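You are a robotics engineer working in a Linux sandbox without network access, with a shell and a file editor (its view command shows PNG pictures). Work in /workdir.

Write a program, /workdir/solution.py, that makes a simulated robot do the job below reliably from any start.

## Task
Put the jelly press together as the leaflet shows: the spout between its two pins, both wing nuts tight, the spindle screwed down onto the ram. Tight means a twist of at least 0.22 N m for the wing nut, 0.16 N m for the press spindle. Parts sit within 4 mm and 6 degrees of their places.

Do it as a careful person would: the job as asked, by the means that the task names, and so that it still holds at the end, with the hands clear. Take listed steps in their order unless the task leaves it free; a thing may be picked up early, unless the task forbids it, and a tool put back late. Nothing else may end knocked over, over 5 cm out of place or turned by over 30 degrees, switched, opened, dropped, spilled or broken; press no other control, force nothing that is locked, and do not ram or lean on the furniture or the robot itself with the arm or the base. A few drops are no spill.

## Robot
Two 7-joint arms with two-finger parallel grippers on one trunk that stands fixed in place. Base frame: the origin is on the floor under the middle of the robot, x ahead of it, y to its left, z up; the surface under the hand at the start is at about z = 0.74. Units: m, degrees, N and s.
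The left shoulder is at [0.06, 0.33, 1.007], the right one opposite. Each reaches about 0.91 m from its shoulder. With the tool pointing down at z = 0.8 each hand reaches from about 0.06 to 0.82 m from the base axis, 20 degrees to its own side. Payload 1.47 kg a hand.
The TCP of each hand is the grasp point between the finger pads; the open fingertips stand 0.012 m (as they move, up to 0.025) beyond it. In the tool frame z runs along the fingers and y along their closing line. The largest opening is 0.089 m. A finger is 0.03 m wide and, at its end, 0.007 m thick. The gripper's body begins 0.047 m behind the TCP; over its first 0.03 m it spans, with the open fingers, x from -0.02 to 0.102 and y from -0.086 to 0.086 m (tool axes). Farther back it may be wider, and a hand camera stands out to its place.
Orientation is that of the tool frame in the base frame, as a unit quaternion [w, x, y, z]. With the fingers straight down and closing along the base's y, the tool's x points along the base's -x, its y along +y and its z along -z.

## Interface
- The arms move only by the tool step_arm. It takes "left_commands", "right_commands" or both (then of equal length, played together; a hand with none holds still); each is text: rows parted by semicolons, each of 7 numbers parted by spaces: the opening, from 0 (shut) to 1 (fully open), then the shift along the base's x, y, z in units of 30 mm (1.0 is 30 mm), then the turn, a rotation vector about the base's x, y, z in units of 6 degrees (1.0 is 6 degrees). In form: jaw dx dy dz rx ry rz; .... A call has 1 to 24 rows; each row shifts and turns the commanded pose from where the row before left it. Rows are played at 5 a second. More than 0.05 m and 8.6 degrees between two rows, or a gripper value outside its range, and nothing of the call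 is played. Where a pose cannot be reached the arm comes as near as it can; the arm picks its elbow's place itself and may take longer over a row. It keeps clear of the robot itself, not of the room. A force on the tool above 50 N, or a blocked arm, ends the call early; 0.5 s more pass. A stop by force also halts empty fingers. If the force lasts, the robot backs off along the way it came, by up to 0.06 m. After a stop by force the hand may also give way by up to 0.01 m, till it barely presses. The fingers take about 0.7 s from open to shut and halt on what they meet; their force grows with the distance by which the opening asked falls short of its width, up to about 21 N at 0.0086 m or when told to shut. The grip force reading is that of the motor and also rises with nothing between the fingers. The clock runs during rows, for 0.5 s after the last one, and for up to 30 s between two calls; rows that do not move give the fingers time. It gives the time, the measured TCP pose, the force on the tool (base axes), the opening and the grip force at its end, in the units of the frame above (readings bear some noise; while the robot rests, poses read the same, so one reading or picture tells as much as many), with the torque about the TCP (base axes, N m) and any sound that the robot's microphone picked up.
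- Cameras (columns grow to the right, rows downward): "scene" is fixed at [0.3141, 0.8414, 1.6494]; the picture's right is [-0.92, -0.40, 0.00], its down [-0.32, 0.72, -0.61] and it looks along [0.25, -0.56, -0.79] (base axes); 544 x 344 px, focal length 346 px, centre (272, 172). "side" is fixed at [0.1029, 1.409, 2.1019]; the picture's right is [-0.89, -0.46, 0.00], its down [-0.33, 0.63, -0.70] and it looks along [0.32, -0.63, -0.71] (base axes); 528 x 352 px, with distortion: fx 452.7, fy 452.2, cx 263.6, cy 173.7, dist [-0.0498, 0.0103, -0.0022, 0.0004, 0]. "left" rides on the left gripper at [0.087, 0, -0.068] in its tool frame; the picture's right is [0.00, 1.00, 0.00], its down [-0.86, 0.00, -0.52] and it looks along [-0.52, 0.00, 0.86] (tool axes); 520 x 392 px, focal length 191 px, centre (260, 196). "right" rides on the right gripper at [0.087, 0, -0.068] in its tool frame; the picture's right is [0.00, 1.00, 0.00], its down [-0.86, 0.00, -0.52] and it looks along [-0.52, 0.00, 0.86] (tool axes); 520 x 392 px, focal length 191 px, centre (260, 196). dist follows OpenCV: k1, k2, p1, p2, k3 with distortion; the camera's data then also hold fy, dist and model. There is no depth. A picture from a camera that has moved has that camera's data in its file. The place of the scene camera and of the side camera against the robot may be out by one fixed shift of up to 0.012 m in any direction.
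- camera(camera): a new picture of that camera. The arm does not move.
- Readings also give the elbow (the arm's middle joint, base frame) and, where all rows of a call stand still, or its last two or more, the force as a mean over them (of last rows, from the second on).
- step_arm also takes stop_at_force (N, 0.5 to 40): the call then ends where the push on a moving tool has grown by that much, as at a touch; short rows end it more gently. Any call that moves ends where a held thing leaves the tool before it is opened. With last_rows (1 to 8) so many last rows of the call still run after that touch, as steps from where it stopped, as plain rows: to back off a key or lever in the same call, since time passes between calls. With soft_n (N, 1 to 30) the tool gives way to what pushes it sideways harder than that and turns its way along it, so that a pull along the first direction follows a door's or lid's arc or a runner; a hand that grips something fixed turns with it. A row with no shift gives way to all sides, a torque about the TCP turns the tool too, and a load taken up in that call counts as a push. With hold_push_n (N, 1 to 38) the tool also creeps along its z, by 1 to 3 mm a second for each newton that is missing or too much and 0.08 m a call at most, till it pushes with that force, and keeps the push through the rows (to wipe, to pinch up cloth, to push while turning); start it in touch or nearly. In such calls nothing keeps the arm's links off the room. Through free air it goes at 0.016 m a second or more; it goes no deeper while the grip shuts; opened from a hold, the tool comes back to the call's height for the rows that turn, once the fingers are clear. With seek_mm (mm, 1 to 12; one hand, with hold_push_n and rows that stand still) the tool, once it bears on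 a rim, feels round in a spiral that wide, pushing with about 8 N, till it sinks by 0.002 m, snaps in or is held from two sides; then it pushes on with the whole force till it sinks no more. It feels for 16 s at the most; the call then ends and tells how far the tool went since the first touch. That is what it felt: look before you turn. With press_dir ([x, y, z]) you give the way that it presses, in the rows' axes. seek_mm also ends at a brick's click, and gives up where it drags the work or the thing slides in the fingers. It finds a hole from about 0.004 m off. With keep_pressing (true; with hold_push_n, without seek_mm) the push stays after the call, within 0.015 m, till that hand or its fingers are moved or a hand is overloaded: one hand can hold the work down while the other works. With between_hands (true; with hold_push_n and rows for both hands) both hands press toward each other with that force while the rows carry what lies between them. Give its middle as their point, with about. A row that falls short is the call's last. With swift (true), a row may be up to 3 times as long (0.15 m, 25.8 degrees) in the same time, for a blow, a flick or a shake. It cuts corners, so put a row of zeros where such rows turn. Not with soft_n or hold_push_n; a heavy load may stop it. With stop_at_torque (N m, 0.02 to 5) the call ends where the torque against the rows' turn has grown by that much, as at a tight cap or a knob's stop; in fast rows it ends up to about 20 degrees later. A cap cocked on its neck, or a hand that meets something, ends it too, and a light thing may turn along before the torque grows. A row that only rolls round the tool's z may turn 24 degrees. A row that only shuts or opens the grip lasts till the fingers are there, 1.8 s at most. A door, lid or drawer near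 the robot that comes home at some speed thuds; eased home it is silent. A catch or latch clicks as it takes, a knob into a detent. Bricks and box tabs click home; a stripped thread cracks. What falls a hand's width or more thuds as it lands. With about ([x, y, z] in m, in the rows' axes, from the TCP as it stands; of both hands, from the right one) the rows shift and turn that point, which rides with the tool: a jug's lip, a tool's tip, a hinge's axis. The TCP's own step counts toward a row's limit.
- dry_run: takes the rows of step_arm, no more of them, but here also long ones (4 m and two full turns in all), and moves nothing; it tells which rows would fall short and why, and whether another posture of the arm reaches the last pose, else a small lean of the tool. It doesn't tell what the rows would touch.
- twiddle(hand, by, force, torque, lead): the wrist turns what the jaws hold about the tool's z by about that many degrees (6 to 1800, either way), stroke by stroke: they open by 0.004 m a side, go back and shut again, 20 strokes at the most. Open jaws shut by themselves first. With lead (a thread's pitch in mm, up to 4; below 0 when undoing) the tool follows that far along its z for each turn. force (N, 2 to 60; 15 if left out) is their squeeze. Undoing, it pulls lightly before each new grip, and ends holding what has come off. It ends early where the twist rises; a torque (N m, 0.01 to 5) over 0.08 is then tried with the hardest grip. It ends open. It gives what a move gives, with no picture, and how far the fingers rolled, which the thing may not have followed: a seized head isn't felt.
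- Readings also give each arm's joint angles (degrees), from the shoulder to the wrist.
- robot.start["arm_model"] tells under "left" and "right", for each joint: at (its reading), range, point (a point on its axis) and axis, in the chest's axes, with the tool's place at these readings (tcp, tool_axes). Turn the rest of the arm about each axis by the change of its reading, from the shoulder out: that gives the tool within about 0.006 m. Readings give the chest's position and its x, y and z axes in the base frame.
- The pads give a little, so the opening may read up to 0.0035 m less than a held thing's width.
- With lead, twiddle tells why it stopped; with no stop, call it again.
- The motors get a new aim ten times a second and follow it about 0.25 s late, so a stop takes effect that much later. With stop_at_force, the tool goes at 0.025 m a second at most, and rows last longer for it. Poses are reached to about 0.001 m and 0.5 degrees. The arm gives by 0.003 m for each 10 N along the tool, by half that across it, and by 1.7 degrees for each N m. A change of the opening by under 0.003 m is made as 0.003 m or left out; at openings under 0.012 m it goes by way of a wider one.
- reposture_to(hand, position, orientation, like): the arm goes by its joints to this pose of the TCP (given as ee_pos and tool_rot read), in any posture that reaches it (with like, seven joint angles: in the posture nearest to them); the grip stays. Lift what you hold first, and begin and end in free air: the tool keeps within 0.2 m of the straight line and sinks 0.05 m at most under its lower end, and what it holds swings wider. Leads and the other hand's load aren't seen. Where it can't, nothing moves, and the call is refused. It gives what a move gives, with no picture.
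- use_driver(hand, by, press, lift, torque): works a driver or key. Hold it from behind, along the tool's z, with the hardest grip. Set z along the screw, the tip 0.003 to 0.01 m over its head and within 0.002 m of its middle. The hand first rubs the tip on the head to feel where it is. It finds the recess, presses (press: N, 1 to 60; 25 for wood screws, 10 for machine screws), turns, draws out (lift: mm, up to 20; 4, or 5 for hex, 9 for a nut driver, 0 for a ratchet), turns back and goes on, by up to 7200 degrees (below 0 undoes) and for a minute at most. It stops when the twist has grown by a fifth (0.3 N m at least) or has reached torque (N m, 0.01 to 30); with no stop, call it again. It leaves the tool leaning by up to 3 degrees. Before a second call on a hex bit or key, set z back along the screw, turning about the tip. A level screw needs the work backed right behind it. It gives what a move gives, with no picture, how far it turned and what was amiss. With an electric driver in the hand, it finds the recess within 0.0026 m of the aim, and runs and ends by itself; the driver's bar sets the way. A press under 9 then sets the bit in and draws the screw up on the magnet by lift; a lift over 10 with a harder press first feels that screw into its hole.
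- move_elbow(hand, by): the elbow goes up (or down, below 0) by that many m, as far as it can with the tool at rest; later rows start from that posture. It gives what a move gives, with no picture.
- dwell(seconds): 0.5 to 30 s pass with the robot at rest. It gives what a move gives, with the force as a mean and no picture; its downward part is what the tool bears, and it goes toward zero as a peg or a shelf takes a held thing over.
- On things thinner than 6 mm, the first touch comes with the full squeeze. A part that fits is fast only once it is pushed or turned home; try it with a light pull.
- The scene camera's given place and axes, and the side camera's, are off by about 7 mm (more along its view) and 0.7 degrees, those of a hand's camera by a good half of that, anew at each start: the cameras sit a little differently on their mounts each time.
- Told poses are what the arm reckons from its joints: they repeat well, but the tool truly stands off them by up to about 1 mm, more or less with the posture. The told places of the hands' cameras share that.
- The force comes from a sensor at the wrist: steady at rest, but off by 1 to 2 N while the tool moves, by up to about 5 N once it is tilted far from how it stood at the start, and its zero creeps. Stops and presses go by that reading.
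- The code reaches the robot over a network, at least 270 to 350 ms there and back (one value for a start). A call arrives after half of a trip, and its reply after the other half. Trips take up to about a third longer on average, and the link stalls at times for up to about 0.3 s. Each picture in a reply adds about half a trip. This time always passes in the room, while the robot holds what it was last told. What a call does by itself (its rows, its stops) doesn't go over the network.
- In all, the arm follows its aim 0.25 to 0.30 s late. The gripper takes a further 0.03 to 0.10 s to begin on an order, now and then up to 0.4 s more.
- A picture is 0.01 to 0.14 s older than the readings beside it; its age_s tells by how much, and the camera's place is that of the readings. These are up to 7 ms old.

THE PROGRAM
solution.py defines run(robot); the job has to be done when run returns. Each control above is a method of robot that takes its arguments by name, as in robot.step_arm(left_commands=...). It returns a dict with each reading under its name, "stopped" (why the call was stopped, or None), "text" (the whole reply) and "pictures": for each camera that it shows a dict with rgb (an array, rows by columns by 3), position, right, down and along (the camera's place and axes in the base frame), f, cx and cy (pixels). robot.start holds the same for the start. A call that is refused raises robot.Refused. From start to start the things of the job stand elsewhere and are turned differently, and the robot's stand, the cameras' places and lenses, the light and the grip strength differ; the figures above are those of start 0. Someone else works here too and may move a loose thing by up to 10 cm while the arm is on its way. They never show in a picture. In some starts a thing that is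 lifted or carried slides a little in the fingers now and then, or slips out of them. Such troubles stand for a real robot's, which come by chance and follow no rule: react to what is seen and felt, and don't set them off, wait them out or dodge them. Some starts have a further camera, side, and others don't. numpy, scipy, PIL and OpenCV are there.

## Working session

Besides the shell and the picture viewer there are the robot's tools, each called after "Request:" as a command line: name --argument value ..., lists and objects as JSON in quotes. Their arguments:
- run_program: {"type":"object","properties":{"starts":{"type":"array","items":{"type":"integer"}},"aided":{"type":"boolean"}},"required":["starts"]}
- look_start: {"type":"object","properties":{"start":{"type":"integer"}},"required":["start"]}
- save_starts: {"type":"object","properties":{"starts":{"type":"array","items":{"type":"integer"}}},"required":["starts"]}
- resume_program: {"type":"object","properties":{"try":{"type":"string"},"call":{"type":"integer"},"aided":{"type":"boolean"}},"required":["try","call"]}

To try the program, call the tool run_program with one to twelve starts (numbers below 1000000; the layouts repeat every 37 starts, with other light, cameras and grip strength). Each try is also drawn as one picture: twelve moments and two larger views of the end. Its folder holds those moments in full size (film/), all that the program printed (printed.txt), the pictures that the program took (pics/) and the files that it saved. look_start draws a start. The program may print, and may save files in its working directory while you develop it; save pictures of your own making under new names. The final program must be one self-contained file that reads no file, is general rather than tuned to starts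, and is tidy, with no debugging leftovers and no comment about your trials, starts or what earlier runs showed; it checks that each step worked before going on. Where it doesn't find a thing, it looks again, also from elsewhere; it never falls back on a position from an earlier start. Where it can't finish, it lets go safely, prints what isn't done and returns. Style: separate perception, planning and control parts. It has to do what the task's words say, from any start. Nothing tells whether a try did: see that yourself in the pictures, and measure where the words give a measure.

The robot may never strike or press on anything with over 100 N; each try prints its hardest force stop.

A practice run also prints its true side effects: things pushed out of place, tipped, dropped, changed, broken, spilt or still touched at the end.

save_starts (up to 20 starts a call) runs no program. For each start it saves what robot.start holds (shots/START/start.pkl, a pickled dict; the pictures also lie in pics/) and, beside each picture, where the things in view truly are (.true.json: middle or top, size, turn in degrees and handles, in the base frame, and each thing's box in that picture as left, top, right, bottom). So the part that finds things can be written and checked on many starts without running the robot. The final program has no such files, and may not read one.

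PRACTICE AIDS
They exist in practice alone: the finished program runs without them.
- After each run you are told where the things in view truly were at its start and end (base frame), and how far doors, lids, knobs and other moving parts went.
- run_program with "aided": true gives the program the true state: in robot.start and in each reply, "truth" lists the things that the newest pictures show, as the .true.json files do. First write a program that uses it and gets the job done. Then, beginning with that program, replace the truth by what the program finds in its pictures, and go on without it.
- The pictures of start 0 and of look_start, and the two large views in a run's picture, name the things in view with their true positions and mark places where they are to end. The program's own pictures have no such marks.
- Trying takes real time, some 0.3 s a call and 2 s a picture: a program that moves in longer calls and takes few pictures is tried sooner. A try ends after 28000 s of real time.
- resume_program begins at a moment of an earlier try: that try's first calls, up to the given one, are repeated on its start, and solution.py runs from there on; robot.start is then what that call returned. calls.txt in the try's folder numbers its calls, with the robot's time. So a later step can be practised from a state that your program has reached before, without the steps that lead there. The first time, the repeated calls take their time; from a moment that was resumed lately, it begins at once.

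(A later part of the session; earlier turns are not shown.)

```bash
cd /workdir && ls runs/011_start117/pics | grep png | tr '\n' ' '; grep camera runs/011_start117/calls.txt | cut -d' ' -f1 | tr '\n' ' '; echo; ls runs/012_start117/pics | grep png | tr '\n' ' ';  grep camera runs/012_start117/calls.txt | cut -d' ' -f1 | tr '\n' ' '; echo; head -40 runs/012_start117/log.txt | cut -c1-220
```

```text
000_left.png 000_right.png 000_scene.png 000_side.png 010_left.png 013_left.png 015_left.png 018_left.png 022_right.png 025_right.png 027_right.png 031_right.png 038_left.png 041_left.png 043_left.png 046_left.png 050_left.png 053_left.png 055_left.png 7 9 11 13 16 18 20 22 27 29 31 33 36 38 40 
051_left.png 054_left.png 056_left.png 059_left.png 061_left.png 064_left.png 066_left.png 069_left.png 077_left.png 080_left.png 082_left.png 085_left.png 087_left.png 096_left.png 098_left.png 102_left.png 104_left.png 107_left.png 115_left.png 117_left.png 121_left.png 123_left.png 125_left.png 133_left.png 136_left.png 139_left.png 142_left.png 144_left.png 152_left.png 154_left.png 157_left.png 160_left.png 162_left.png 170_left.png 172_left.png 175_left.png 178_left.png 180_left.png 188_left.png 190_left.png 193_left.png 7 9 11 13 16 18 20 22 27 29 31 33 36 38 40 42 44 46 48 50 57 59 61 63 65 72 74 77 79 81 88 90 93 95 97 104 106 109 111 113 120 122 125 127 129 136 138 141 143 145 152 154 157 
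[36 0s] CHECKPOINT pan
[36 1s] TAKE left pan [0.454 0.531 0.75 ] lean 18.435 width 0.004 opening 0.018
[37 1s]    . l 19x[-189.3  441.1    0.     1.4  -27.   122.4]  p [ 408.4  460.8 1060.6] F [0.1, -0.4, 0.3] T [0.07, 0.04, 0.01] w17.6  
[38 1s] confirm pan 0.570 [-0.535 -0.008  0.   ] [ 0.     0.    -0.631]
[39 1s]    . l 17x[  -1.6    1.9 -260.2   -0.    -0.2   -0.6]  p [406.9 462.8 800.1] F [-0.1, -0.4, 0.1] T [0.05, 0.0, 0.01] w17.6  
[40 1s] confirm pan 0.060 [0.278 0.545 0.   ] [ 0.     0.    -0.638]
[40 1s] LOST the pan is not where it was
[41 1s]    . l 15x[ 56.6  50.7 179.9 -11.9  14.2 -18.7]  p [464.1 513.9 979.6] F [0.0, -0.6, -0.3] T [0.08, 0.01, -0.01] w88.7  
[43 1s]    . l 19x[ -0.6  34.3   0.4  -0.3   0.4 120.1]  p [463.8 547.8 979.6] F [-0.2, -0.4, 0.0] T [0.06, -0.03, 0.0] w88.7  
[45 1s]    . l 16x[-28.4  -8.5   0.4   0.1   0.3  94.7]  p [435.4 538.7 980.7] F [0.2, -0.4, 0.2] T [0.05, 0.02, 0.0] w88.7  
[46 1s] gone clutter [0.4   0.62  0.755]
[46 2s] found pan [((0.55), ([0.528, 0.527, 0.75 ]), 0)]
[46 2s] CHECKPOINT pan
[46 3s] TAKE left pan [0.528 0.527 0.75 ] lean 18.435 width 0.004 opening 0.018
[47 3s]    . l 7x[ 18.2 -47.3   0.   14.4 -12.8 -32.6]  p [452.4 491.2 980.9] F [-0.2, -0.3, 0.3] T [0.04, -0.01, 0.01] w18.4  
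[48 3s] confirm pan 0.530 [ 0.075 -0.232  0.   ] [0.    0.    0.029]
[49 3s]    . l 13x[   1.3   -0.1 -180.5   -0.1   -0.1    0.3]  p [454.8 490.3 799.6] F [-0.1, -0.4, 0.1] T [0.05, -0.02, 0.01] w18.4  
[50 3s] confirm pan 0.390 [-0.234 -0.295  0.   ] [ 0.     0.    -1.756]
[51 3s]    . l 3x[-2.4  2.8 -3.2 -0.  -0.1 -2. ]  p [452.3 493.  796.2] F [-0.2, -0.5, 0.3] T [0.06, -0.01, 0.02] w18.4  
[52 3s]    . l 8x[  0.1   0.1 -26.4  -0.1  -0.1   0.3] {'stop_at_force': 6} p [452.  493.  770.4] F [-0.3, -0.3, 0.2] T [0.04, -0.04, 0.01] w18.4  
[53 3s]    . l 3x[0. 0. 0. 0. 0. 0.]  p [452.1 493.  770.5] F [-0.9, 0.2, 3.9] T [-0.04, 0.27, 0.0] w10.1  
[54 3s]    . l 3x[0. 0. 0. 0. 0. 0.]  p [452.2 493.  770.6] F [0.1, -0.5, 0.1] T [0.08, 0.01, 0.02] w17.6  
[55 3s]    . l 4x[ 0.   0.  30.6  0.   0.   0. ]  p [452.4 493.4 800.5] F [-0.1, 0.0, 0.3] T [0.01, 0.0, 0.0] w17.6  
[55 3s] LOST the pan is not where it was
[56 3s]    . l 17x[ 57.7  41.2 179.5 -14.   13.6  33.9]  p [510.  535.1 979.9] F [0.0, -0.4, 0.1] T [0.06, 0.01, 0.0] w88.4  
[58 3s]    . l 16x[ 28.2   8.3   0.1  -0.1  -0.1 -94.9]  p [537.8 542.5 979.8] F [0.1, -0.4, 0.1] T [0.07, 0.01, 0.0] w88.4  
[60 3s]    . l 19x[   0.4  -33.7    0.2    0.     0.  -120.1]  p [538.5 509.1 979.8] F [0.1, -0.4, 0.1] T [0.06, 0.02, 0.01] w88.4  
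[61 3s] gone clutter [0.469 0.636 0.76 ]
[61 4s] found pan [((0.67), ([0.523, 0.553, 0.75 ]), 0)]
[61 4s] CHECKPOINT pan
[61 4s] TAKE left pan [0.523 0.553 0.75 ] lean 18.435 width 0.004 opening 0.018
[62 4s]    . l 11x[ -5.4 125.5   0.  -18.1   9.8  58.7]  p [532.8 634.1 980.2] F [0.1, -0.3, 0.1] T [0.06, 0.03, -0.01] w18.4  
[63 4s] confirm pan 0.690 [0.211 0.775 0.   ] [0.    0.    0.379]
[64 4s]    . l 12x[  -0.     1.3 -179.8   -0.    -0.3    0.5]  p [533.4 635.  799.4] F [-0.1, -0.3, 0.2] T [0.04, 0.0, 0.01] w18.4  
[65 4s] confirm pan 0.560 [-0.427  0.117  0.   ] [ 0.     0.    -0.223]
[66 4s]    . l 3x[-0.7  0.5 -3.  -0.   0.1 -0.2]  p [531.9 635.8 796.7] F [0.0, -0.3, 0.0] T [0.04, 0.01, 0.0] w18.4  
[67 4s]    . l 8x[  0.8  -0.3 -26.9  -0.1   0.1  -0.2] {'stop_at_force': 6} p [532.2 635.  770.3] F [0.1, -0.2, 0.0] T [0.04, 0.03, -0.01] w18.4  
[68 4s]    . l 3x[0. 0. 0. 0. 0. 0.]  p [532.2 635.1 770.5] F [-0.2, -0.9, 0.1] T [0.34, 0.06, -0.03] w9.5  
[69 4s]    . l 3x[0. 0. 0. 0. 0. 0.]  p [532.3 635.2 770.4] F [-0.2, -0.4, 0.0] T [0.06, -0.01, 0.0] w18.0  
[70 4s]    . l 4x[ 0.   0.  30.6  0.   0.   0. ]  p [533.1 634.7 800.4] F [0.3, -0.4, -0.1] T [0.06, 0.05, -0.02] w18.0  
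```

```bash
cd /workdir && ls && wc -l src/*.py devtail.py && cat build.sh
```

```text
__pycache__
a.log
b.log
build.sh
d1.pkl
d1.py
d2.pkl
d2.py
d3.py
d4.pkl
d4.py
data.py
dev.py
devtail.py
dims.py
ex.py
ex2.py
geo.py
kin.py
mont.py
pics
pm.py
runs
shots
show.py
sol_a.py
solution.py
src
src_ctx2
start0
t1.py
t10.py
t11.py
t12.py
t13.py
t14.py
t15.py
t2.py
t3.pkl
t3.py
t4.pkl
t4.py
t5.py
t6.py
t7.pkl
t7.py
t8.py
t9.py
truth.py
v
  227 src/a_geometry.py
  160 src/b_parts.py
  303 src/c_fit.py
   75 src/d_map.py
  197 src/e_search.py
   89 src/e_world.py
  184 src/f_route.py
  217 src/g_grips.py
   54 src/g_views.py
   85 src/h_arm.py
  184 src/i_hands.py
   71 src/j_job.py
   67 devtail.py
 1913 total
#!/bin/bash
# build.sh [run call] ; EXP=file adds an experiment
cd /workdir; cat src/*.py devtail.py > solution.py
if [ -n "$1" ]; then echo "RESUME=('$1',$2)" >> solution.py; else echo "RESUME=None" >> solution.py; fi
[ -n "$EXP" ] && cat $EXP >> solution.py
python -m pyflakes solution.py 2>/dev/null | grep -v "redefinition\|imported but" | head; python -m py_compile solution.py
```

```bash
cd /workdir && cat src/a_geometry.py src/b_parts.py
```

```text
"""Assemble the jelly press in the order of its leaflet.

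The file has five parts: geometry (poses and part models), perception (finding the parts in
pictures), planning (reach, clearance, choice of grips), control (arm motions and touches) and
the job itself. Lengths are in metres and angles in radians unless a name says otherwise.
"""
import copy
import heapq
import itertools
from collections import namedtuple
from functools import cached_property, lru_cache

import cv2
import numpy as np
from scipy import ndimage
from scipy.linalg import block_diag
from scipy.spatial import ConvexHull, cKDTree

# =============================================================================================
# Geometry
# =============================================================================================

MM = 0.001
DEG = np.pi / 180
TABLE = 0.74
X, Y, Z = np.eye(3)
HANDS = ("left", "right")


def norm(v):
    return np.linalg.norm(v, axis=-1)


def unit(v):
    v = np.asarray(v, float)
    return v / np.maximum(norm(v), 1e-12)[..., None]


def wrap(angle, period=2 * np.pi):
    return (angle + period / 2) % period - period / 2


def heading(angle):
    return np.array([np.cos(angle), np.sin(angle), 0.0])


def azimuth(v):
    return np.arctan2(v[1], v[0])


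def turn(vector):
    """The pose that turns by a rotation vector."""
    pose = np.eye(4)
    pose[:3, :3] = cv2.Rodrigues(np.asarray(vector, float))[0]
    return pose


def turn_vector(pose):
    r = pose[:3, :3]
    axis = np.array([r[2, 1] - r[1, 2], r[0, 2] - r[2, 0], r[1, 0] - r[0, 1]]) / 2
    sine, cosine = norm(axis), (np.trace(r) - 1) / 2
    if sine < 1e-3 and cosine < 0:
        return cv2.Rodrigues(np.ascontiguousarray(r))[0].ravel()
    return axis * (np.arctan2(sine, cosine) / sine if sine > 1e-9 else 1.0)


def shift(x=0.0, y=0.0, z=0.0):
    pose = np.eye(4)
    pose[:3, 3] = x, y, z
    return pose


def place(x, y, z, yaw=0.0):
    return shift(x, y, z) @ turn(Z * yaw)


def inverse(pose):
    out = np.eye(4)
    out[:3, :3] = pose[:3, :3].T
    out[:3, 3] = -pose[:3, :3].T @ pose[:3, 3]
    return out


def carry(pose, points):
    return np.asarray(points) @ pose[:3, :3].T + pose[:3, 3]


def origin(pose):
    return pose[:3, 3]


def yaw_of(pose):
    return azimuth(pose[:3, 0])


def tilt_of(pose):
    return np.arccos(np.clip(pose[2, 2], -1, 1))


def turned_about(point, vector):
    """The motion that turns by a rotation vector about a point."""
    return shift(*point) @ turn(vector) @ shift(*-np.asarray(point))


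def apart(first, second):
    """The distance and the angle between two poses."""
    return norm(origin(first) - origin(second)), norm(turn_vector(inverse(first) @ second))


def raised(pose, height):
    return shift(z=height) @ pose


def polygon(apothem, sides, first_side=0.0):
    angles = first_side + (np.arange(sides) - 0.5) * 2 * np.pi / sides
    return apothem / np.cos(np.pi / sides) * np.c_[np.cos(angles), np.sin(angles)]


def prism(outline, low, high):
    """Corners of an upright prism; this and the next three helpers take millimetres."""
    return MM * np.array([(x, y, z) for z in (low, high) for x, y in outline], float)


def box(xs, ys, zs):
    return MM * np.array(list(itertools.product(xs, ys, zs)), float)


def lathe(*profile, sides=24, at=(0, 0)):
    """Corners of a round body given as (radius, height) pairs."""
    rim = polygon(2 / (1 + 1 / np.cos(np.pi / sides)), sides)
    return MM * np.array([(*(r * p + at), z) for r, z in profile for p in rim])


def wall(inner, outer, low, high):
    """The convex pieces of a wall between two closed outlines."""
    return [prism([inner[i - 1], inner[i], outer[i], outer[i - 1]], low, high)
            for i in range(len(inner))]


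def repeated(solids, count):
    return [carry(turn(Z * 2 * np.pi * i / count), s) for i in range(count) for s in solids]


Edges = namedtuple("Edges", "points along first second sharp")
Faces = namedtuple("Faces", "points normals")


class Shape:
    """A rigid body made of convex solids, with points sampled on its edges and faces."""

    def __init__(self, solids, spacing=4 * MM):
        self.solids, self.spacing = solids, spacing
        self.corners = np.vstack(solids)
        self.low, self.high = self.corners.min(0), self.corners.max(0)
        self.middle = (self.low + self.high) / 2
        self.radius = norm(self.corners - self.middle).max()
        self.hulls = [ConvexHull(s) for s in solids]
        planes = [np.unique(h.equations.round(6), axis=0) for h in self.hulls]
        self.planes = np.vstack(planes)
        self.first_plane = np.cumsum([0] + [len(p) for p in planes[:-1]])

    @cached_property
    def edges(self):
        rows = []
        for hull in self.hulls:
            for i, neighbours in enumerate(hull.neighbors):
                for j in neighbours[neighbours > i]:
                    first, second = hull.equations[[i, j], :3]
                    if first @ second > 0.9995:
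                        continue
                    a, b = hull.points[np.intersect1d(hull.simplices[i], hull.simplices[j])]
                    count = max(1, round(norm(b - a) / self.spacing))
                    rows += [(a + (b - a) * (k + 0.5) / count, unit(b - a), first, second)
                             for k in range(count)]
        points, along, first, second = np.array(rows).transpose(1, 0, 2)
        around = [np.cos(a) * unit(first + second) + np.sin(a) * unit(first - second)
                  for a in np.linspace(0.1, 6.4, 12, endpoint=False)]
        buried = sum(self.distance(points + 0.3 * MM * way) < 0 for way in around)
        own = sum((np.sum(way * first, 1) < 0) & (np.sum(way * second, 1) < 0) for way in around)
        real = (buried <= own) | (buried < 5) | ((buried > 7) & (buried < 11))
        sharp = np.sum(first * second, 1) < 0.6
        return Edges(*(column[real] for column in (points, along, first, second, sharp)))

    @cached_property
    def faces(self):
        corners = np.vstack([h.points[h.simplices] for h in self.hulls])
        normals = np.vstack([h.equations[:, :3] for h in self.hulls])
        area = norm(np.cross(corners[:, 1] - corners[:, 0], corners[:, 2] - corners[:, 0])) / 2
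        count = int(area.sum() / (1.25 * self.spacing) ** 2) + 1
        face = np.searchsorted(np.cumsum(area), (np.arange(count) + 0.5) * area.sum() / count)
        chance = np.random.default_rng(0)
        points = np.einsum("ni,nij->nj", chance.dirichlet(np.ones(3), count), corners[face])
        outer = chance.permutation(
            np.flatnonzero(self.distance(points + 0.3 * MM * normals[face]) > 0))
        return Faces(points[outer], normals[face][outer])

    @cached_property
    def cloud(self):
        return np.vstack([self.faces.points, self.edges.points, self.corners])

    def distance(self, points):
        """A lower bound of each point's distance from the body; negative inside it."""
        heights = points @ self.planes[:, :3].T + self.planes[:, 3]
        return np.maximum.reduceat(heights, self.first_plane, axis=1).min(1)

    def gap(self, points, enough):
        """The least distance of any of the points, or enough if all are farther."""
        near = points[np.all((points > self.low - enough) & (points < self.high + enough), 1)]
        return min(enough, self.distance(near).min()) if len(near) else enough

    def entry(self, starts, ends, grow=-0.3 * MM):
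        """The share of each way, from start to end, after which it enters the body; else 1."""
        planes = self.planes.astype(np.float32)
        start = (starts @ planes[:, :3].T + planes[:, 3] - grow).astype(np.float32)
        rate = (ends - starts).astype(np.float32) @ planes[:, :3].T
        crossing = -start / np.where(np.abs(rate) < 1e-9, 1e-9, rate)
        enter = np.maximum.reduceat(np.where(rate <= -1e-9, crossing, 0), self.first_plane, axis=1)
        leave = np.minimum.reduceat(np.where(rate > -1e-9, crossing, 1), self.first_plane, axis=1)
        return np.where(np.maximum(enter, 0) < np.minimum(leave, 1), enter, 1).min(1).clip(0)

    def outline(self, eye):
        """Indices of the edge points that show as lines from the eye."""
        edges = self.edges
        sight = eye - edges.points
        first, second = (np.sum(n * sight, 1) > 0 for n in (edges.first, edges.second))
        index = np.flatnonzero((first != second) | (first & edges.sharp))
        return index[self.entry(eye, edges.points[index]) == 1]


# Part models. Each has its origin in the middle of its foot, and z up as it is assembled.

POST = 112 * MM           # from the stand's middle to each post, along its x
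PLATE = 32 * MM           # height of the stand's plate
POST_TOP = 160 * MM       # height of the shoulders that bear the yoke
STUD_TOP = 190 * MM
SOCKET = 56 * MM          # from the ring's middle to each socket's middle
NINTH = 40 * DEG


def bored(inner, outer, low, high, at=(0, 0), sides=12):
    return wall(polygon(inner, sides) + at, polygon(outer, sides) + at, low, high)


def stand_solids():
    ear = [(x, y * side) for x, y in ((90, 24), (122, 24), (132, 20), (136, 10))
           for side in (1, -1)]
    half = [prism(ear, 20, 32), lathe((7.5, 32), (7.5, 160), at=(112, 0), sides=16),
            lathe((3.8, 160), (3.8, 190), at=(112, 0), sides=12)]
    half += [lathe((3, 32), (3, 38.5), (1.2, 43), at=at, sides=8)
             for at in ((24.2, -95.4), (62.5, 74))]
    return [lathe((104, 20), (104, 32), sides=40)] + half + [s * (-1, 1, 1) for s in half]


def pan_solids():
    def arc(radius, height):
        gap = np.arcsin(15.7 / radius)
        angles = np.linspace(gap, 2 * np.pi - gap, 35)
        return MM * np.c_[radius * np.cos(angles), radius * np.sin(angles), 0 * angles + height]

    arcs = np.array([arc(88, 19.5), arc(92.2, 19.5), arc(85.7, 0), arc(81.3, 0)])
    rim = [arcs[:, i:i + 2].reshape(-1, 3) for i in range(34)]
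    spout = [box((80, 122), (-15.7, 15.7), (0, 4))]
    spout += [box((83, 122), (15.7 * side, 18.7 * side), (0, 16)) for side in (1, -1)]
    boss = np.vstack([prism(polygon(43, 9), 4, 4), prism(polygon(40.4, 9), 12, 12)])
    return rim + spout + [lathe((83, 0), (83, 4), sides=36), boss]


def ring_solids():
    slope = np.tan(NINTH / 2)

    def band(inner, outer, height):
        return prism([(r, r * slope * side) for r in (inner, outer) for side in (1, -1)], 0, height)

    webs = [prism([(r, side * y) for r in (49.7, 62.4) for y in (16, r * slope)], 4, 18)
            for side in (1, -1)]
    return repeated([band(44, 49.7, 18), band(49.7, 62.4, 4), band(62.4, 68, 18)] + webs, 9)


def stave_solids():
    return [box((-15.4, 15.4), (-6, 6), (0, 77.5)),
            np.vstack([box((-13.5, 13.5), (-3.1, 3.1), (77.5, 93)),
                       box((-12.2, 12.2), (-1.6, 1.6), (95.3,))])]


def yoke_solids():
    def edge(*xs):
        return [(x, np.interp(x, (20, 128), (17.4, 10.7))) for x in xs]

    def across(*xs):
        return prism([(x, y * side) for x, y in edge(*xs) for side in (1, -1)], 0, 16)

    half = [across(8, 20, 106), across(118, 128), box((-8, 8), (8, 17.4), (0, 16))]
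    half += [prism([(x, y * side) for x, w in edge(106, 118) for y in (6, w)], 0, 16)
             for side in (1, -1)]
    return repeated(half + bored(4.8, 8.6, 0, 16, (112, 0)), 2) + bored(5.8, 13.4, 0, 22, sides=16)


def nut_solids():
    rings = ((4.1, 0), (4.1, 12.2), (9, 0), (6.9, 12.2))
    hub = [MM * np.array([(*polygon(r, 12)[j], z) for r, z in rings for j in (i - 1, i)])
           for i in range(12)]
    wing = [(r, y, z) for r, z in ((6.6, 1.6), (21, 9.5), (22.4, 21.2), (14.3, 22.6), (6.2, 10.9))
            for y in (-1.6, 1.6)]
    return hub + repeated([MM * np.array(wing)], 2)


def spindle_solids():
    lobe = [(0, 0), (18.3, -10.6), (25.9, -3.1), (25.9, 3.1), (18.3, 10.6)]
    return [lathe((5.8, 0), (5.8, 60), sides=12)] + repeated([prism(lobe, 60, 74.6)], 6)


def rack_solids():
    xs = (-70, -57, -43, -7, 7, 43, 57, 70)
    ys = (-75, -62.6, -29.4, -16.6, 16.6, 29.4, 62.6, 75)
    bars = [box(xs[i:i + 2], (-75, 75), (0, 22)) for i in (0, 2, 4, 6)]
    webs = [box(xs[i:i + 2], ys[j:j + 2], (0, 22)) for i in (1, 3, 5) for j in (0, 2, 4, 6)]
    return bars + webs + [box((-69, 69), (-74, 74), (0, 8))]


def board_solids():
    block = [box((70, 88.5), (-25, 25), (8, 35)), box((101.5, 120), (-25, 25), (8, 35)),
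             box((88.5, 101.5), (6.5, 25), (8, 35)), box((88.5, 101.5), (-25, -6.5), (8, 35)),
             box((88.5, 101.5), (-6.5, 6.5), (8, 11))]
    return block + [box((-125, 125), (-35.8, 35.8), (0, 8)), box((-4.7, 59.7), (-3.7, 3.7), (8, 16))]


SHAPES = {
    "stand": Shape(stand_solids()),
    "pan": Shape(pan_solids()),
    "ring": Shape(ring_solids(), 3 * MM),
    "stave": Shape(stave_solids(), 2.5 * MM),
    "hoop": Shape(wall(polygon(60, 9), polygon(64.4, 9), 0, 16), 3 * MM),
    "ram": Shape([lathe((47.7, 0), (47.7, 15), sides=32), lathe((15.4, 15), (15.4, 90)),
                  lathe((16, 90), (16, 96))]),
    "yoke": Shape(yoke_solids(), 3 * MM),
    "washer": Shape(bored(4.2, 10.7, 0, 4, sides=16), 1.5 * MM),
    "nut": Shape(nut_solids(), 1.5 * MM),
    "spindle": Shape(spindle_solids(), 2.5 * MM),
    "rack": Shape(rack_solids()),
    "board": Shape(board_solids()),
}

# The gripper, in the tool frame.

WIDEST = 0.089
DOWN = np.diag([-1.0, 1.0, -1.0, 1.0])


def finger_length(opening):
    """How far the fingertips stand beyond the TCP."""
    return np.sqrt(0.055 ** 2 - (opening / 2 - 0.009) ** 2) - 0.0299


@lru_cache(maxsize=None)
def gripper_shape(millimetres):
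    pad, tip = millimetres / 2, finger_length(millimetres * MM) / MM
    finger = [box((-15, 15), (pad, pad + 7), (tip - 8, tip)),
              box((-15, 15), (pad, pad + 12.5), (tip - 46, tip - 7)),
              MM * np.array([(x, pad + y, tip - z) for x in (-14, 14) for y, z in
                             ((4, 40), (13, 40), (26, 52), (42, 60), (42, 70), (4, 66))]),
              MM * np.array([(x, y, z) for x in (-14, 14) for y, z in
                             ((pad + 3, tip - 46), (12, -76), (50, -85), (pad + 42, tip - 68))])]
    body = [np.vstack([box((-22, 27), (-52, 52), (-46,)), box((-26, 32), (-54, 54), (-66,))]),
            np.vstack([box((-26, 32), (-54, 54), (-66,)), box((-38, 38), (-54, 54), (-150,))]),
            lathe((41, -250), (41, -150), sides=12), box((-59, -30), (-17, 17), (-124, -79)),
            box((72, 110), (-16, 16), (-101, -63)),
            np.vstack([box((30, 40), (-9, 9), (-135, -105)), box((80,), (-9, 9), (-100, -75))])]
    return Shape(finger + [s * (1, -1, 1) for s in finger] + body)


def gripper(opening):
    return gripper_shape(round(opening / MM))


def tool_pose(point, yaw, lean=np.zeros(3)):
    """A tool that points down with its camera facing yaw, then leans by a rotation vector."""
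    return shift(*point) @ turn(lean) @ turn(Z * yaw) @ DOWN


def yaw_and_lean(tool):
    axis = np.cross(-Z, tool[:3, 2])
    lean = unit(axis) * np.arctan2(norm(axis), -tool[2, 2])
    return azimuth(-(turn(-lean) @ tool)[:3, 0]), lean


def lean_of(tools):
    return np.arccos(np.clip(-tools[..., 2, 2], -1, 1))
```

```bash
cd /workdir && cat src/c_fit.py src/d_map.py
```

```text
# =============================================================================================
# Perception: pictures, and fitting part models to their edges
# =============================================================================================

CAMERA_ON_TOOL = np.array([[0.0, -0.8560, -0.5170, 0.0866],
                           [1.0, 0.0, 0.0, 0.0],
                           [0.0, -0.5170, 0.8560, -0.0675],
                           [0.0, 0.0, 0.0, 1.0]])

# How a pose may be off: each column is one likely shift and turn, in the base's axes.
FLAT = np.diag([0.02, 0.02, 0, 0, 0, 0.3])
ROUND = np.diag([0.02, 0.02, 0, 0, 0, 0])
LOOSE = np.diag([0.02, 0.02, 0.01, 0.2, 0.2, 0.3])
UPWARD = np.diag([0, 0, MM, 0, 0, 0])
MOUNT_SPREAD = np.diag([3 * MM, 3 * MM, 6 * MM] + [0.4 * DEG] * 3)

# How each paint looks against the table: the mean and spread of its brightness; then for redness
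# and for yellowness the value at the table's brightness, its slope with brightness, its spread.
PALETTE = {
    "table": (0.0, 0.25, 0.0, -0.07, 0.018, -0.01, -0.22, 0.04),
    "green": (-0.55, 0.45, -0.29, 0.35, 0.11, -0.22, -0.29, 0.05),
    "white": (0.33, 0.22, -0.04, -0.07, 0.025, -0.27, -0.19, 0.045),
    "grey": (-0.6, 0.55, -0.09, 0.02, 0.04, -0.375, -0.04, 0.06),
    "black": (-1.8, 0.45, -0.09, 0.0, 0.035, -0.38, 0.0, 0.05),
    "oak": (-0.8, 0.48, 0.12, -0.12, 0.036, -0.025, -0.27, 0.056),
    "walnut": (-0.9, 0.42, 0.17, -0.13, 0.04, -0.2, -0.2, 0.06),
    "red": (-1.2, 0.53, 0.13, -0.515, 0.1, -0.14, -0.18, 0.08),
}


class Thing:
    """A part in the room: its kind, its model and where it is believed to be."""

    def __init__(self, kind, pose, shape=None):
        self.kind, self.pose = kind, pose
        self.shape = shape or SHAPES[kind]
        self.fitted = False

    @property
    def middle(self):
        return carry(self.pose, self.shape.middle)

    @property
    def cloud(self):
        return carry(self.pose, self.shape.cloud)

    def moved(self, pose):
        return Thing(self.kind, pose, self.shape)

    def entry(self, starts, ends, grow=-0.3 * MM):
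        """The share of each way, from start to end, after which it enters the thing; else 1."""
        starts = np.broadcast_to(starts, ends.shape)
        ways, offsets = ends - starts, self.middle - starts
        along = np.clip(np.sum(ways * offsets, 1) / np.sum(ways * ways, 1), 0, 1)
        near = norm(ways * along[:, None] - offsets) < self.shape.radius + abs(grow)
        shares = np.ones(len(ends))
        if near.any():
            back = inverse(self.pose)
            shares[near] = self.shape.entry(carry(back, starts[near]), carry(back, ends[near]), grow)
        return shares


def ground_under(things, points, top=TABLE + 0.06):
    """The height of what lies under each point, from a given height down."""
    ends = points * (1, 1, 0) + TABLE * Z
    shares = [thing.entry(ends + (top - TABLE) * Z, ends, 0) for thing in things]
    return top + (TABLE - top) * np.min([np.ones(len(points))] + shares, 0)


class Lens:
    """How a hand's camera truly sits against its told place."""

    def __init__(self):
        self.error = np.eye(4)


class View:
    """One picture from a hand's camera."""

    def __init__(self, picture, lens, opening):
        self.rgb = np.asarray(picture["rgb"], np.float32) / 255
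        self.lens, self.opening = lens, opening
        self.focal = picture["f"]
        self.centre = np.array([picture["cx"], picture["cy"]]) - 0.5
        self.told = np.eye(4)
        self.told[:3] = np.array([picture[k] for k in ("right", "down", "along", "position")]).T

    @property
    def tool(self):
        return self.told @ inverse(CAMERA_ON_TOOL)

    @property
    def pose(self):
        return self.told @ self.lens.error

    @property
    def eye(self):
        return origin(self.pose)

    def project(self, points):
        """Pixel places and depths of points."""
        local = carry(inverse(self.pose), points)
        depth = np.maximum(local[..., 2], 1e-3)
        return self.centre + self.focal * local[..., :2] / depth[..., None], depth

    def slopes(self, points):
        """How the pixel places of points change as these move: one 2 x 3 matrix for each."""
        pixels, depth = self.project(points)
        axes = self.pose[:3, :3].T
        return ((self.focal * axes[:2] - (pixels - self.centre)[..., None] * axes[2])
                / depth[:, None, None])

    def at_height(self, pixels, z):
        """Where the rays through pixels meet a level plane."""
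        flat = (np.asarray(pixels, float) - self.centre) / self.focal
        rays = np.concatenate([flat, np.ones_like(flat[..., :1])], -1) @ self.pose[:3, :3].T
        return self.eye + rays * ((z - self.eye[2]) / np.minimum(rays[..., 2], -1e-3))[..., None]

    def sample(self, image, pixels, how=cv2.INTER_LINEAR):
        grid = np.asarray(pixels, np.float32)
        flat = grid.reshape(-1, 2)
        padded = np.zeros((-(-len(flat) // 512) * 512 + 512, 2), np.float32)
        padded[:len(flat)] = flat
        values = cv2.remap(image, padded.reshape(-1, 512, 2), None, how,
                           borderMode=cv2.BORDER_REPLICATE)
        return values.reshape(-1, *image.shape[2:])[:len(flat)].reshape(
            grid.shape[:-1] + image.shape[2:])

    def silhouette(self, solids, pose):
        mask = np.zeros(self.rgb.shape[:2], np.uint8)
        pixels, depth = self.project(carry(pose, np.vstack(solids)))
        pixels = np.c_[(pixels * 8).round(), depth > 0.01].astype(np.int32)
        for corners in np.split(pixels, np.cumsum([len(s) for s in solids[:-1]])):
            corners = corners[corners[:, 2] > 0, :2]
            if len(corners) > 2:
                cv2.fillConvexPoly(mask, cv2.convexHull(corners), 1, shift=3)
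        return mask

    def covered(self, things, margin=1):
        """The pixels that things cover, with a margin in pixels."""
        mask = np.zeros(self.rgb.shape[:2], np.uint8)
        for thing in things:
            mask |= self.silhouette(thing.shape.solids, thing.pose)
        return cv2.dilate(mask, np.ones((2 * margin + 1,) * 2, np.uint8))

    @cached_property
    def hand(self):
        """The pixels that the camera's own gripper covers."""
        mask = self.silhouette(gripper(self.opening).solids[:9], self.tool)
        return cv2.dilate(mask, np.ones((9, 9), np.uint8))

    @cached_property
    def tones(self):
        """Each pixel's brightness, redness and yellowness, as logarithms, against the table's."""
        red, green, blue = np.log(cv2.GaussianBlur(self.rgb, (3, 3), 0.6) + 0.03).transpose(2, 0, 1)
        tones = np.dstack([(red + green + blue) / 3, red - green, green - blue])
        some = tones[::3, ::3][self.hand[::3, ::3] == 0]
        table = np.array([-0.5, 0.09, 0.41])
        for spread in ((0.6, 0.13, 0.17), (0.5, 0.07, 0.1), (0.5, 0.05, 0.08)):
            alike = some[norm((some - table) / spread) < 1]
            if len(alike) > 100:
                table = np.median(alike, 0)
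        return (tones - table).astype(np.float32)

    @cached_property
    def paints(self):
        """For each paint, how likely each pixel is to show it; a speck is unlike its surround."""
        light, red, yellow = self.tones.transpose(2, 0, 1)
        noise = 1 + 0.5 * np.minimum(light, 0) ** 2
        odds = {}
        for name, (mean, spread, *lines) in PALETTE.items():
            square = ((light - mean) / spread) ** 2
            for tone, (at, slope, width) in zip((red, yellow), (lines[:3], lines[3:])):
                square += ((tone - at - slope * light) / (width * noise)) ** 2
            odds[name] = (1 + square / 8) ** -5.5 / (spread * lines[2] * lines[5] * noise ** 2)
        total = sum(odds.values()) + 2
        paints = {name: (value / total).astype(np.float32) for name, value in odds.items()}
        surround = cv2.medianBlur((self.rgb * 255).astype(np.uint8), 41) / np.float32(255)
        contrast = np.log((cv2.GaussianBlur(self.rgb, (3, 3), 0.6) + 0.1) / (surround + 0.1))
        paints["speck"] = 1 - np.exp(-np.sum(contrast ** 2, -1) / np.float32(0.12))
        return paints

    def imagined(self, tool):
        """The same camera at another pose of the tool, to tell what it would show."""
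        other = copy.copy(self)
        other.hand, other.told = self.hand, tool @ CAMERA_ON_TOOL
        return other

    def shows(self, points, others=()):
        """Which points lie in the picture, clear of the gripper and of other things."""
        pixels, depth = self.project(points)
        limit = np.array(self.rgb.shape[1::-1]) - 5
        seen = (depth > 0.03) & np.all((pixels > 4) & (pixels < limit), -1)
        seen &= self.sample(self.hand, pixels, cv2.INTER_NEAREST) == 0
        for other in others:
            seen[seen] = other.entry(self.eye, points[seen]) == 1
        return seen


def visible_edges(view, thing, others):
    """Indices of the thing's edge points that should show in the view."""
    index = thing.shape.outline(carry(inverse(thing.pose), view.eye))
    points = carry(thing.pose, thing.shape.edges.points[index])
    return index[view.shows(points, [o for o in others if o is not thing])]


def edge_normals(view, thing, index):
    """Edge points in the room, their pixel places, picture normals and the normals' slopes."""
    points = carry(thing.pose, thing.shape.edges.points[index])
    slopes = view.slopes(points)
    tangent = np.einsum("nij,nj->ni", slopes, thing.shape.edges.along[index] @ thing.pose[:3, :3].T)
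    normal = unit(tangent[:, ::-1] * (1, -1))
    return points, view.project(points)[0], normal, np.einsum("ni,nij->nj", normal, slopes)


def find_edges(view, pixels, normal, reach):
    """Offset and contrast of the likeliest picture edge across each expected one."""
    steps = np.arange(-np.ceil(2 * reach) - 2, np.ceil(2 * reach) + 2.1, 0.5)
    line = pixels[:, None] + steps[:, None] * normal[:, None]
    side = (normal[:, ::-1] * (1, -1))[:, None]
    colours = sum(view.sample(view.rgb, line + k * side, cv2.INTER_CUBIC) for k in (-1, 0, 1)) / 3
    light = 0.15 + (colours[:, 3:] + colours[:, :-3]).mean(-1) / 2
    contrast = norm(colours[:, 3:] - colours[:, :-3])
    steps = steps[:-3] + 0.75
    before, here, after = contrast[:, :-2], contrast[:, 1:-1], contrast[:, 2:]
    relative = here / light[:, 1:-1]
    merit = np.where((here >= before) & (here > after),
                     relative / (relative + 0.4) * np.exp(-0.5 * (steps[1:-1] / reach) ** 2), 0)
    best = np.arange(len(pixels)), merit.argmax(1)
    bend = np.minimum((before - 2 * here + after)[best], -1e-6)
    offset = steps[1:-1][best[1]] + np.clip(0.25 * (before - after)[best] / bend, -0.25, 0.25)
    return offset, np.where(merit[best] > 0, relative[best], 0)


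def twist_rows(slopes, points, centre):
    return np.hstack([slopes, np.cross(points - centre, slopes)])


def twisted(pose, step, centre):
    return shift(*step[:3]) @ turned_about(centre, step[3:]) @ pose


def fit(things, spreads, views, others=(), reaches=(4, 2.8, 2, 1.4, 1, 1), lenses=(), focus=None):
    """Move things, and any given lenses, until their edges lie on those in the pictures.

    Each round looks for edges within one of the reaches, in pixels. Edges near a given focus
    count most.
    """
    spread = block_diag(*spreads, *[MOUNT_SPREAD] * len(lenses))
    total, shown = np.zeros(len(spread)), {}
    for count, reach in enumerate(reaches):
        matrix, vector = np.zeros((len(spread),) * 2), np.zeros(len(spread))
        for (i, thing), view in itertools.product(enumerate(things), views):
            if count % 3 == 0:
                shown[i, view] = visible_edges(view, thing, {*things, *others})
            if len(shown[i, view]) < 4:
                continue
            points, pixels, normal, slopes = edge_normals(view, thing, shown[i, view])
            offset, contrast = find_edges(view, pixels, normal, reach)
            weight = (contrast ** 2 / (contrast ** 2 + 0.05)
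                      / (1 + (offset / (0.6 * reach)) ** 2) ** 2 / reach ** 2)
            if focus is not None:
                weight *= 0.05 + np.exp(-(norm(points - focus) / 0.04) ** 2)
            rows = np.zeros((len(points), len(spread)))
            rows[:, 6 * i:6 * i + 6] = twist_rows(slopes, points, thing.middle)
            if view.lens in lenses:
                k = 6 * (len(things) + lenses.index(view.lens))
                rows[:, k:k + 6] = -twist_rows(slopes @ view.pose[:3, :3],
                                               carry(inverse(view.pose), points), 0)
            matrix += rows.T @ (rows * weight[:, None])
            vector += rows.T @ (offset * weight)
        step = np.linalg.solve(spread.T @ matrix @ spread + np.eye(len(spread)),
                               spread.T @ vector - total)
        total += step
        moves = (spread @ step).reshape(-1, 6)
        for thing, move in zip(things, moves):
            thing.pose = twisted(thing.pose, move, thing.middle)
        for lens, move in zip(lenses, moves[len(things):]):
            lens.error = lens.error @ twisted(np.eye(4), move, np.zeros(3))


def play_in_hand(thing, tool):
    """How a held thing may be off: most of all it slides on the pads or swings between them."""
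    axes = tool[:3, :3]
    turns = axes * (2 * DEG, 6 * DEG, 1 * DEG)
    lever = thing.middle - carry(tool, 0.02 * Z)
    return np.block([[axes * (3 * MM, 0.8 * MM, 1.5 * MM), np.cross(turns.T, lever).T],
                     [np.zeros((3, 3)), turns]])


def edge_support(thing, views, others=()):
    """The share of the thing's expected edges that the pictures confirm, and their number."""
    marks = [np.zeros(0)]
    for view in views:
        index = visible_edges(view, thing, others)
        if len(index):
            _, pixels, normal, _ = edge_normals(view, thing, index)
            offset, contrast = find_edges(view, pixels, normal, 1.0)
            marks.append(contrast ** 2 / (contrast ** 2 + 0.03) * np.exp(-(offset / 1.0) ** 2))
    marks = np.concatenate(marks)
    return marks.sum() / (len(marks) + 5), len(marks)


# =============================================================================================
# Perception: the table, and what stands on it besides the parts
# =============================================================================================


def grid(low, high, cell, z=TABLE):
    """Points of a level grid; the first index runs along x and the second along y."""
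    xs, ys = (np.arange(a, b, cell) for a, b in zip(low[:2], high[:2]))
    return np.stack(np.broadcast_arrays(xs[:, None], ys, z), -1)


def depth_inside(outline, points):
    """How far points lie inside a convex outline; negative outside it."""
    sides = ConvexHull(outline).equations
    return -(np.asarray(points)[..., :2] @ sides[:, :2].T + sides[:, 2]).max(-1)


def grown(outline, margin):
    around = np.reshape(outline, (-1, 1, 2)) + polygon(margin, 8)
    return cv2.convexHull(around.reshape(-1, 2).astype(np.float32))[:, 0]


def table_outline(views):
    """The rectangle round the largest level patch that has the table's colour."""
    cells = grid((-0.3, -1.3), (1.3, 1.3), 0.01)
    votes, seen = np.zeros((2, *cells.shape[:2]))
    for view in views:
        pixels, distance = view.project(cells)[0], norm(cells - view.eye)
        glare = view.sample(view.rgb, pixels).min(-1) > 0.93
        weight = (view.shows(cells) & ~glare & (distance < 1.1)) / distance ** 2
        votes += weight * (view.sample(view.paints["table"], pixels) > 0.5)
        seen += weight
    patch = ndimage.binary_opening(votes > 0.45 * seen, np.ones((3, 3)))
    labels, count = ndimage.label(ndimage.binary_dilation(patch, iterations=3))
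    if not count:
        return None
    largest = patch & (labels == np.bincount(labels[patch]).argmax())
    return cv2.boxPoints(cv2.minAreaRect(cells[largest][:, :2].astype(np.float32)))


def find_clutter(views, things, *regions, cell=0.01):
    """Convex things round whatever hides the table from every side and is no known thing."""
    cells = grid(regions[-1].min(0), regions[-1].max(0), cell)
    bare = [(view.paints["table"] > 0.5).astype(np.float32) for view in views]
    known = [view.covered(things, 2) for view in views]

    def see_through(points):
        clear, blocked = np.zeros((2, *points.shape[:-1]))
        for view, table, mask in zip(views, bare, known):
            pixels = view.project(points)[0]
            counts = (view.shows(points) & (norm(points - view.eye) < 0.8)
                      & (view.sample(view.rgb, pixels).min(-1) < 0.93))
            table = view.sample(table, pixels) > 0.5
            clear += counts & table
            blocked += counts & ~table & (view.sample(mask, pixels, cv2.INTER_NEAREST) == 0)
        return clear, blocked

    clear, blocked = see_through(cells)
    footprint = (blocked >= 2) & (clear <= 0.15 * blocked)
    footprint &= np.all([depth_inside(region, cells) > cell for region in regions], 0)
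    footprint = ndimage.binary_opening(footprint, np.ones((2, 2)))
    labels, count = ndimage.label(footprint, np.ones((3, 3)))
    room = ndimage.distance_transform_edt(footprint) * cell
    clutter = []
    for patch in (labels == k + 1 for k in range(count)):
        heights = np.arange(0, min(0.3, 6 * room[patch].max()), cell)
        columns = cells[patch][:, None] + heights[:, None] * Z
        clear, blocked = see_through(columns)
        solid = columns[np.minimum.accumulate((clear <= 0.15 * blocked), axis=1)]
        corners = (solid[:, None] + box((-6, 6), (-6, 6), (0, 10))).reshape(-1, 3)
        shape = Shape([corners[ConvexHull(corners).vertices]], 6 * MM)
        clutter.append(Thing("clutter", np.eye(4), shape))
    return clutter
```

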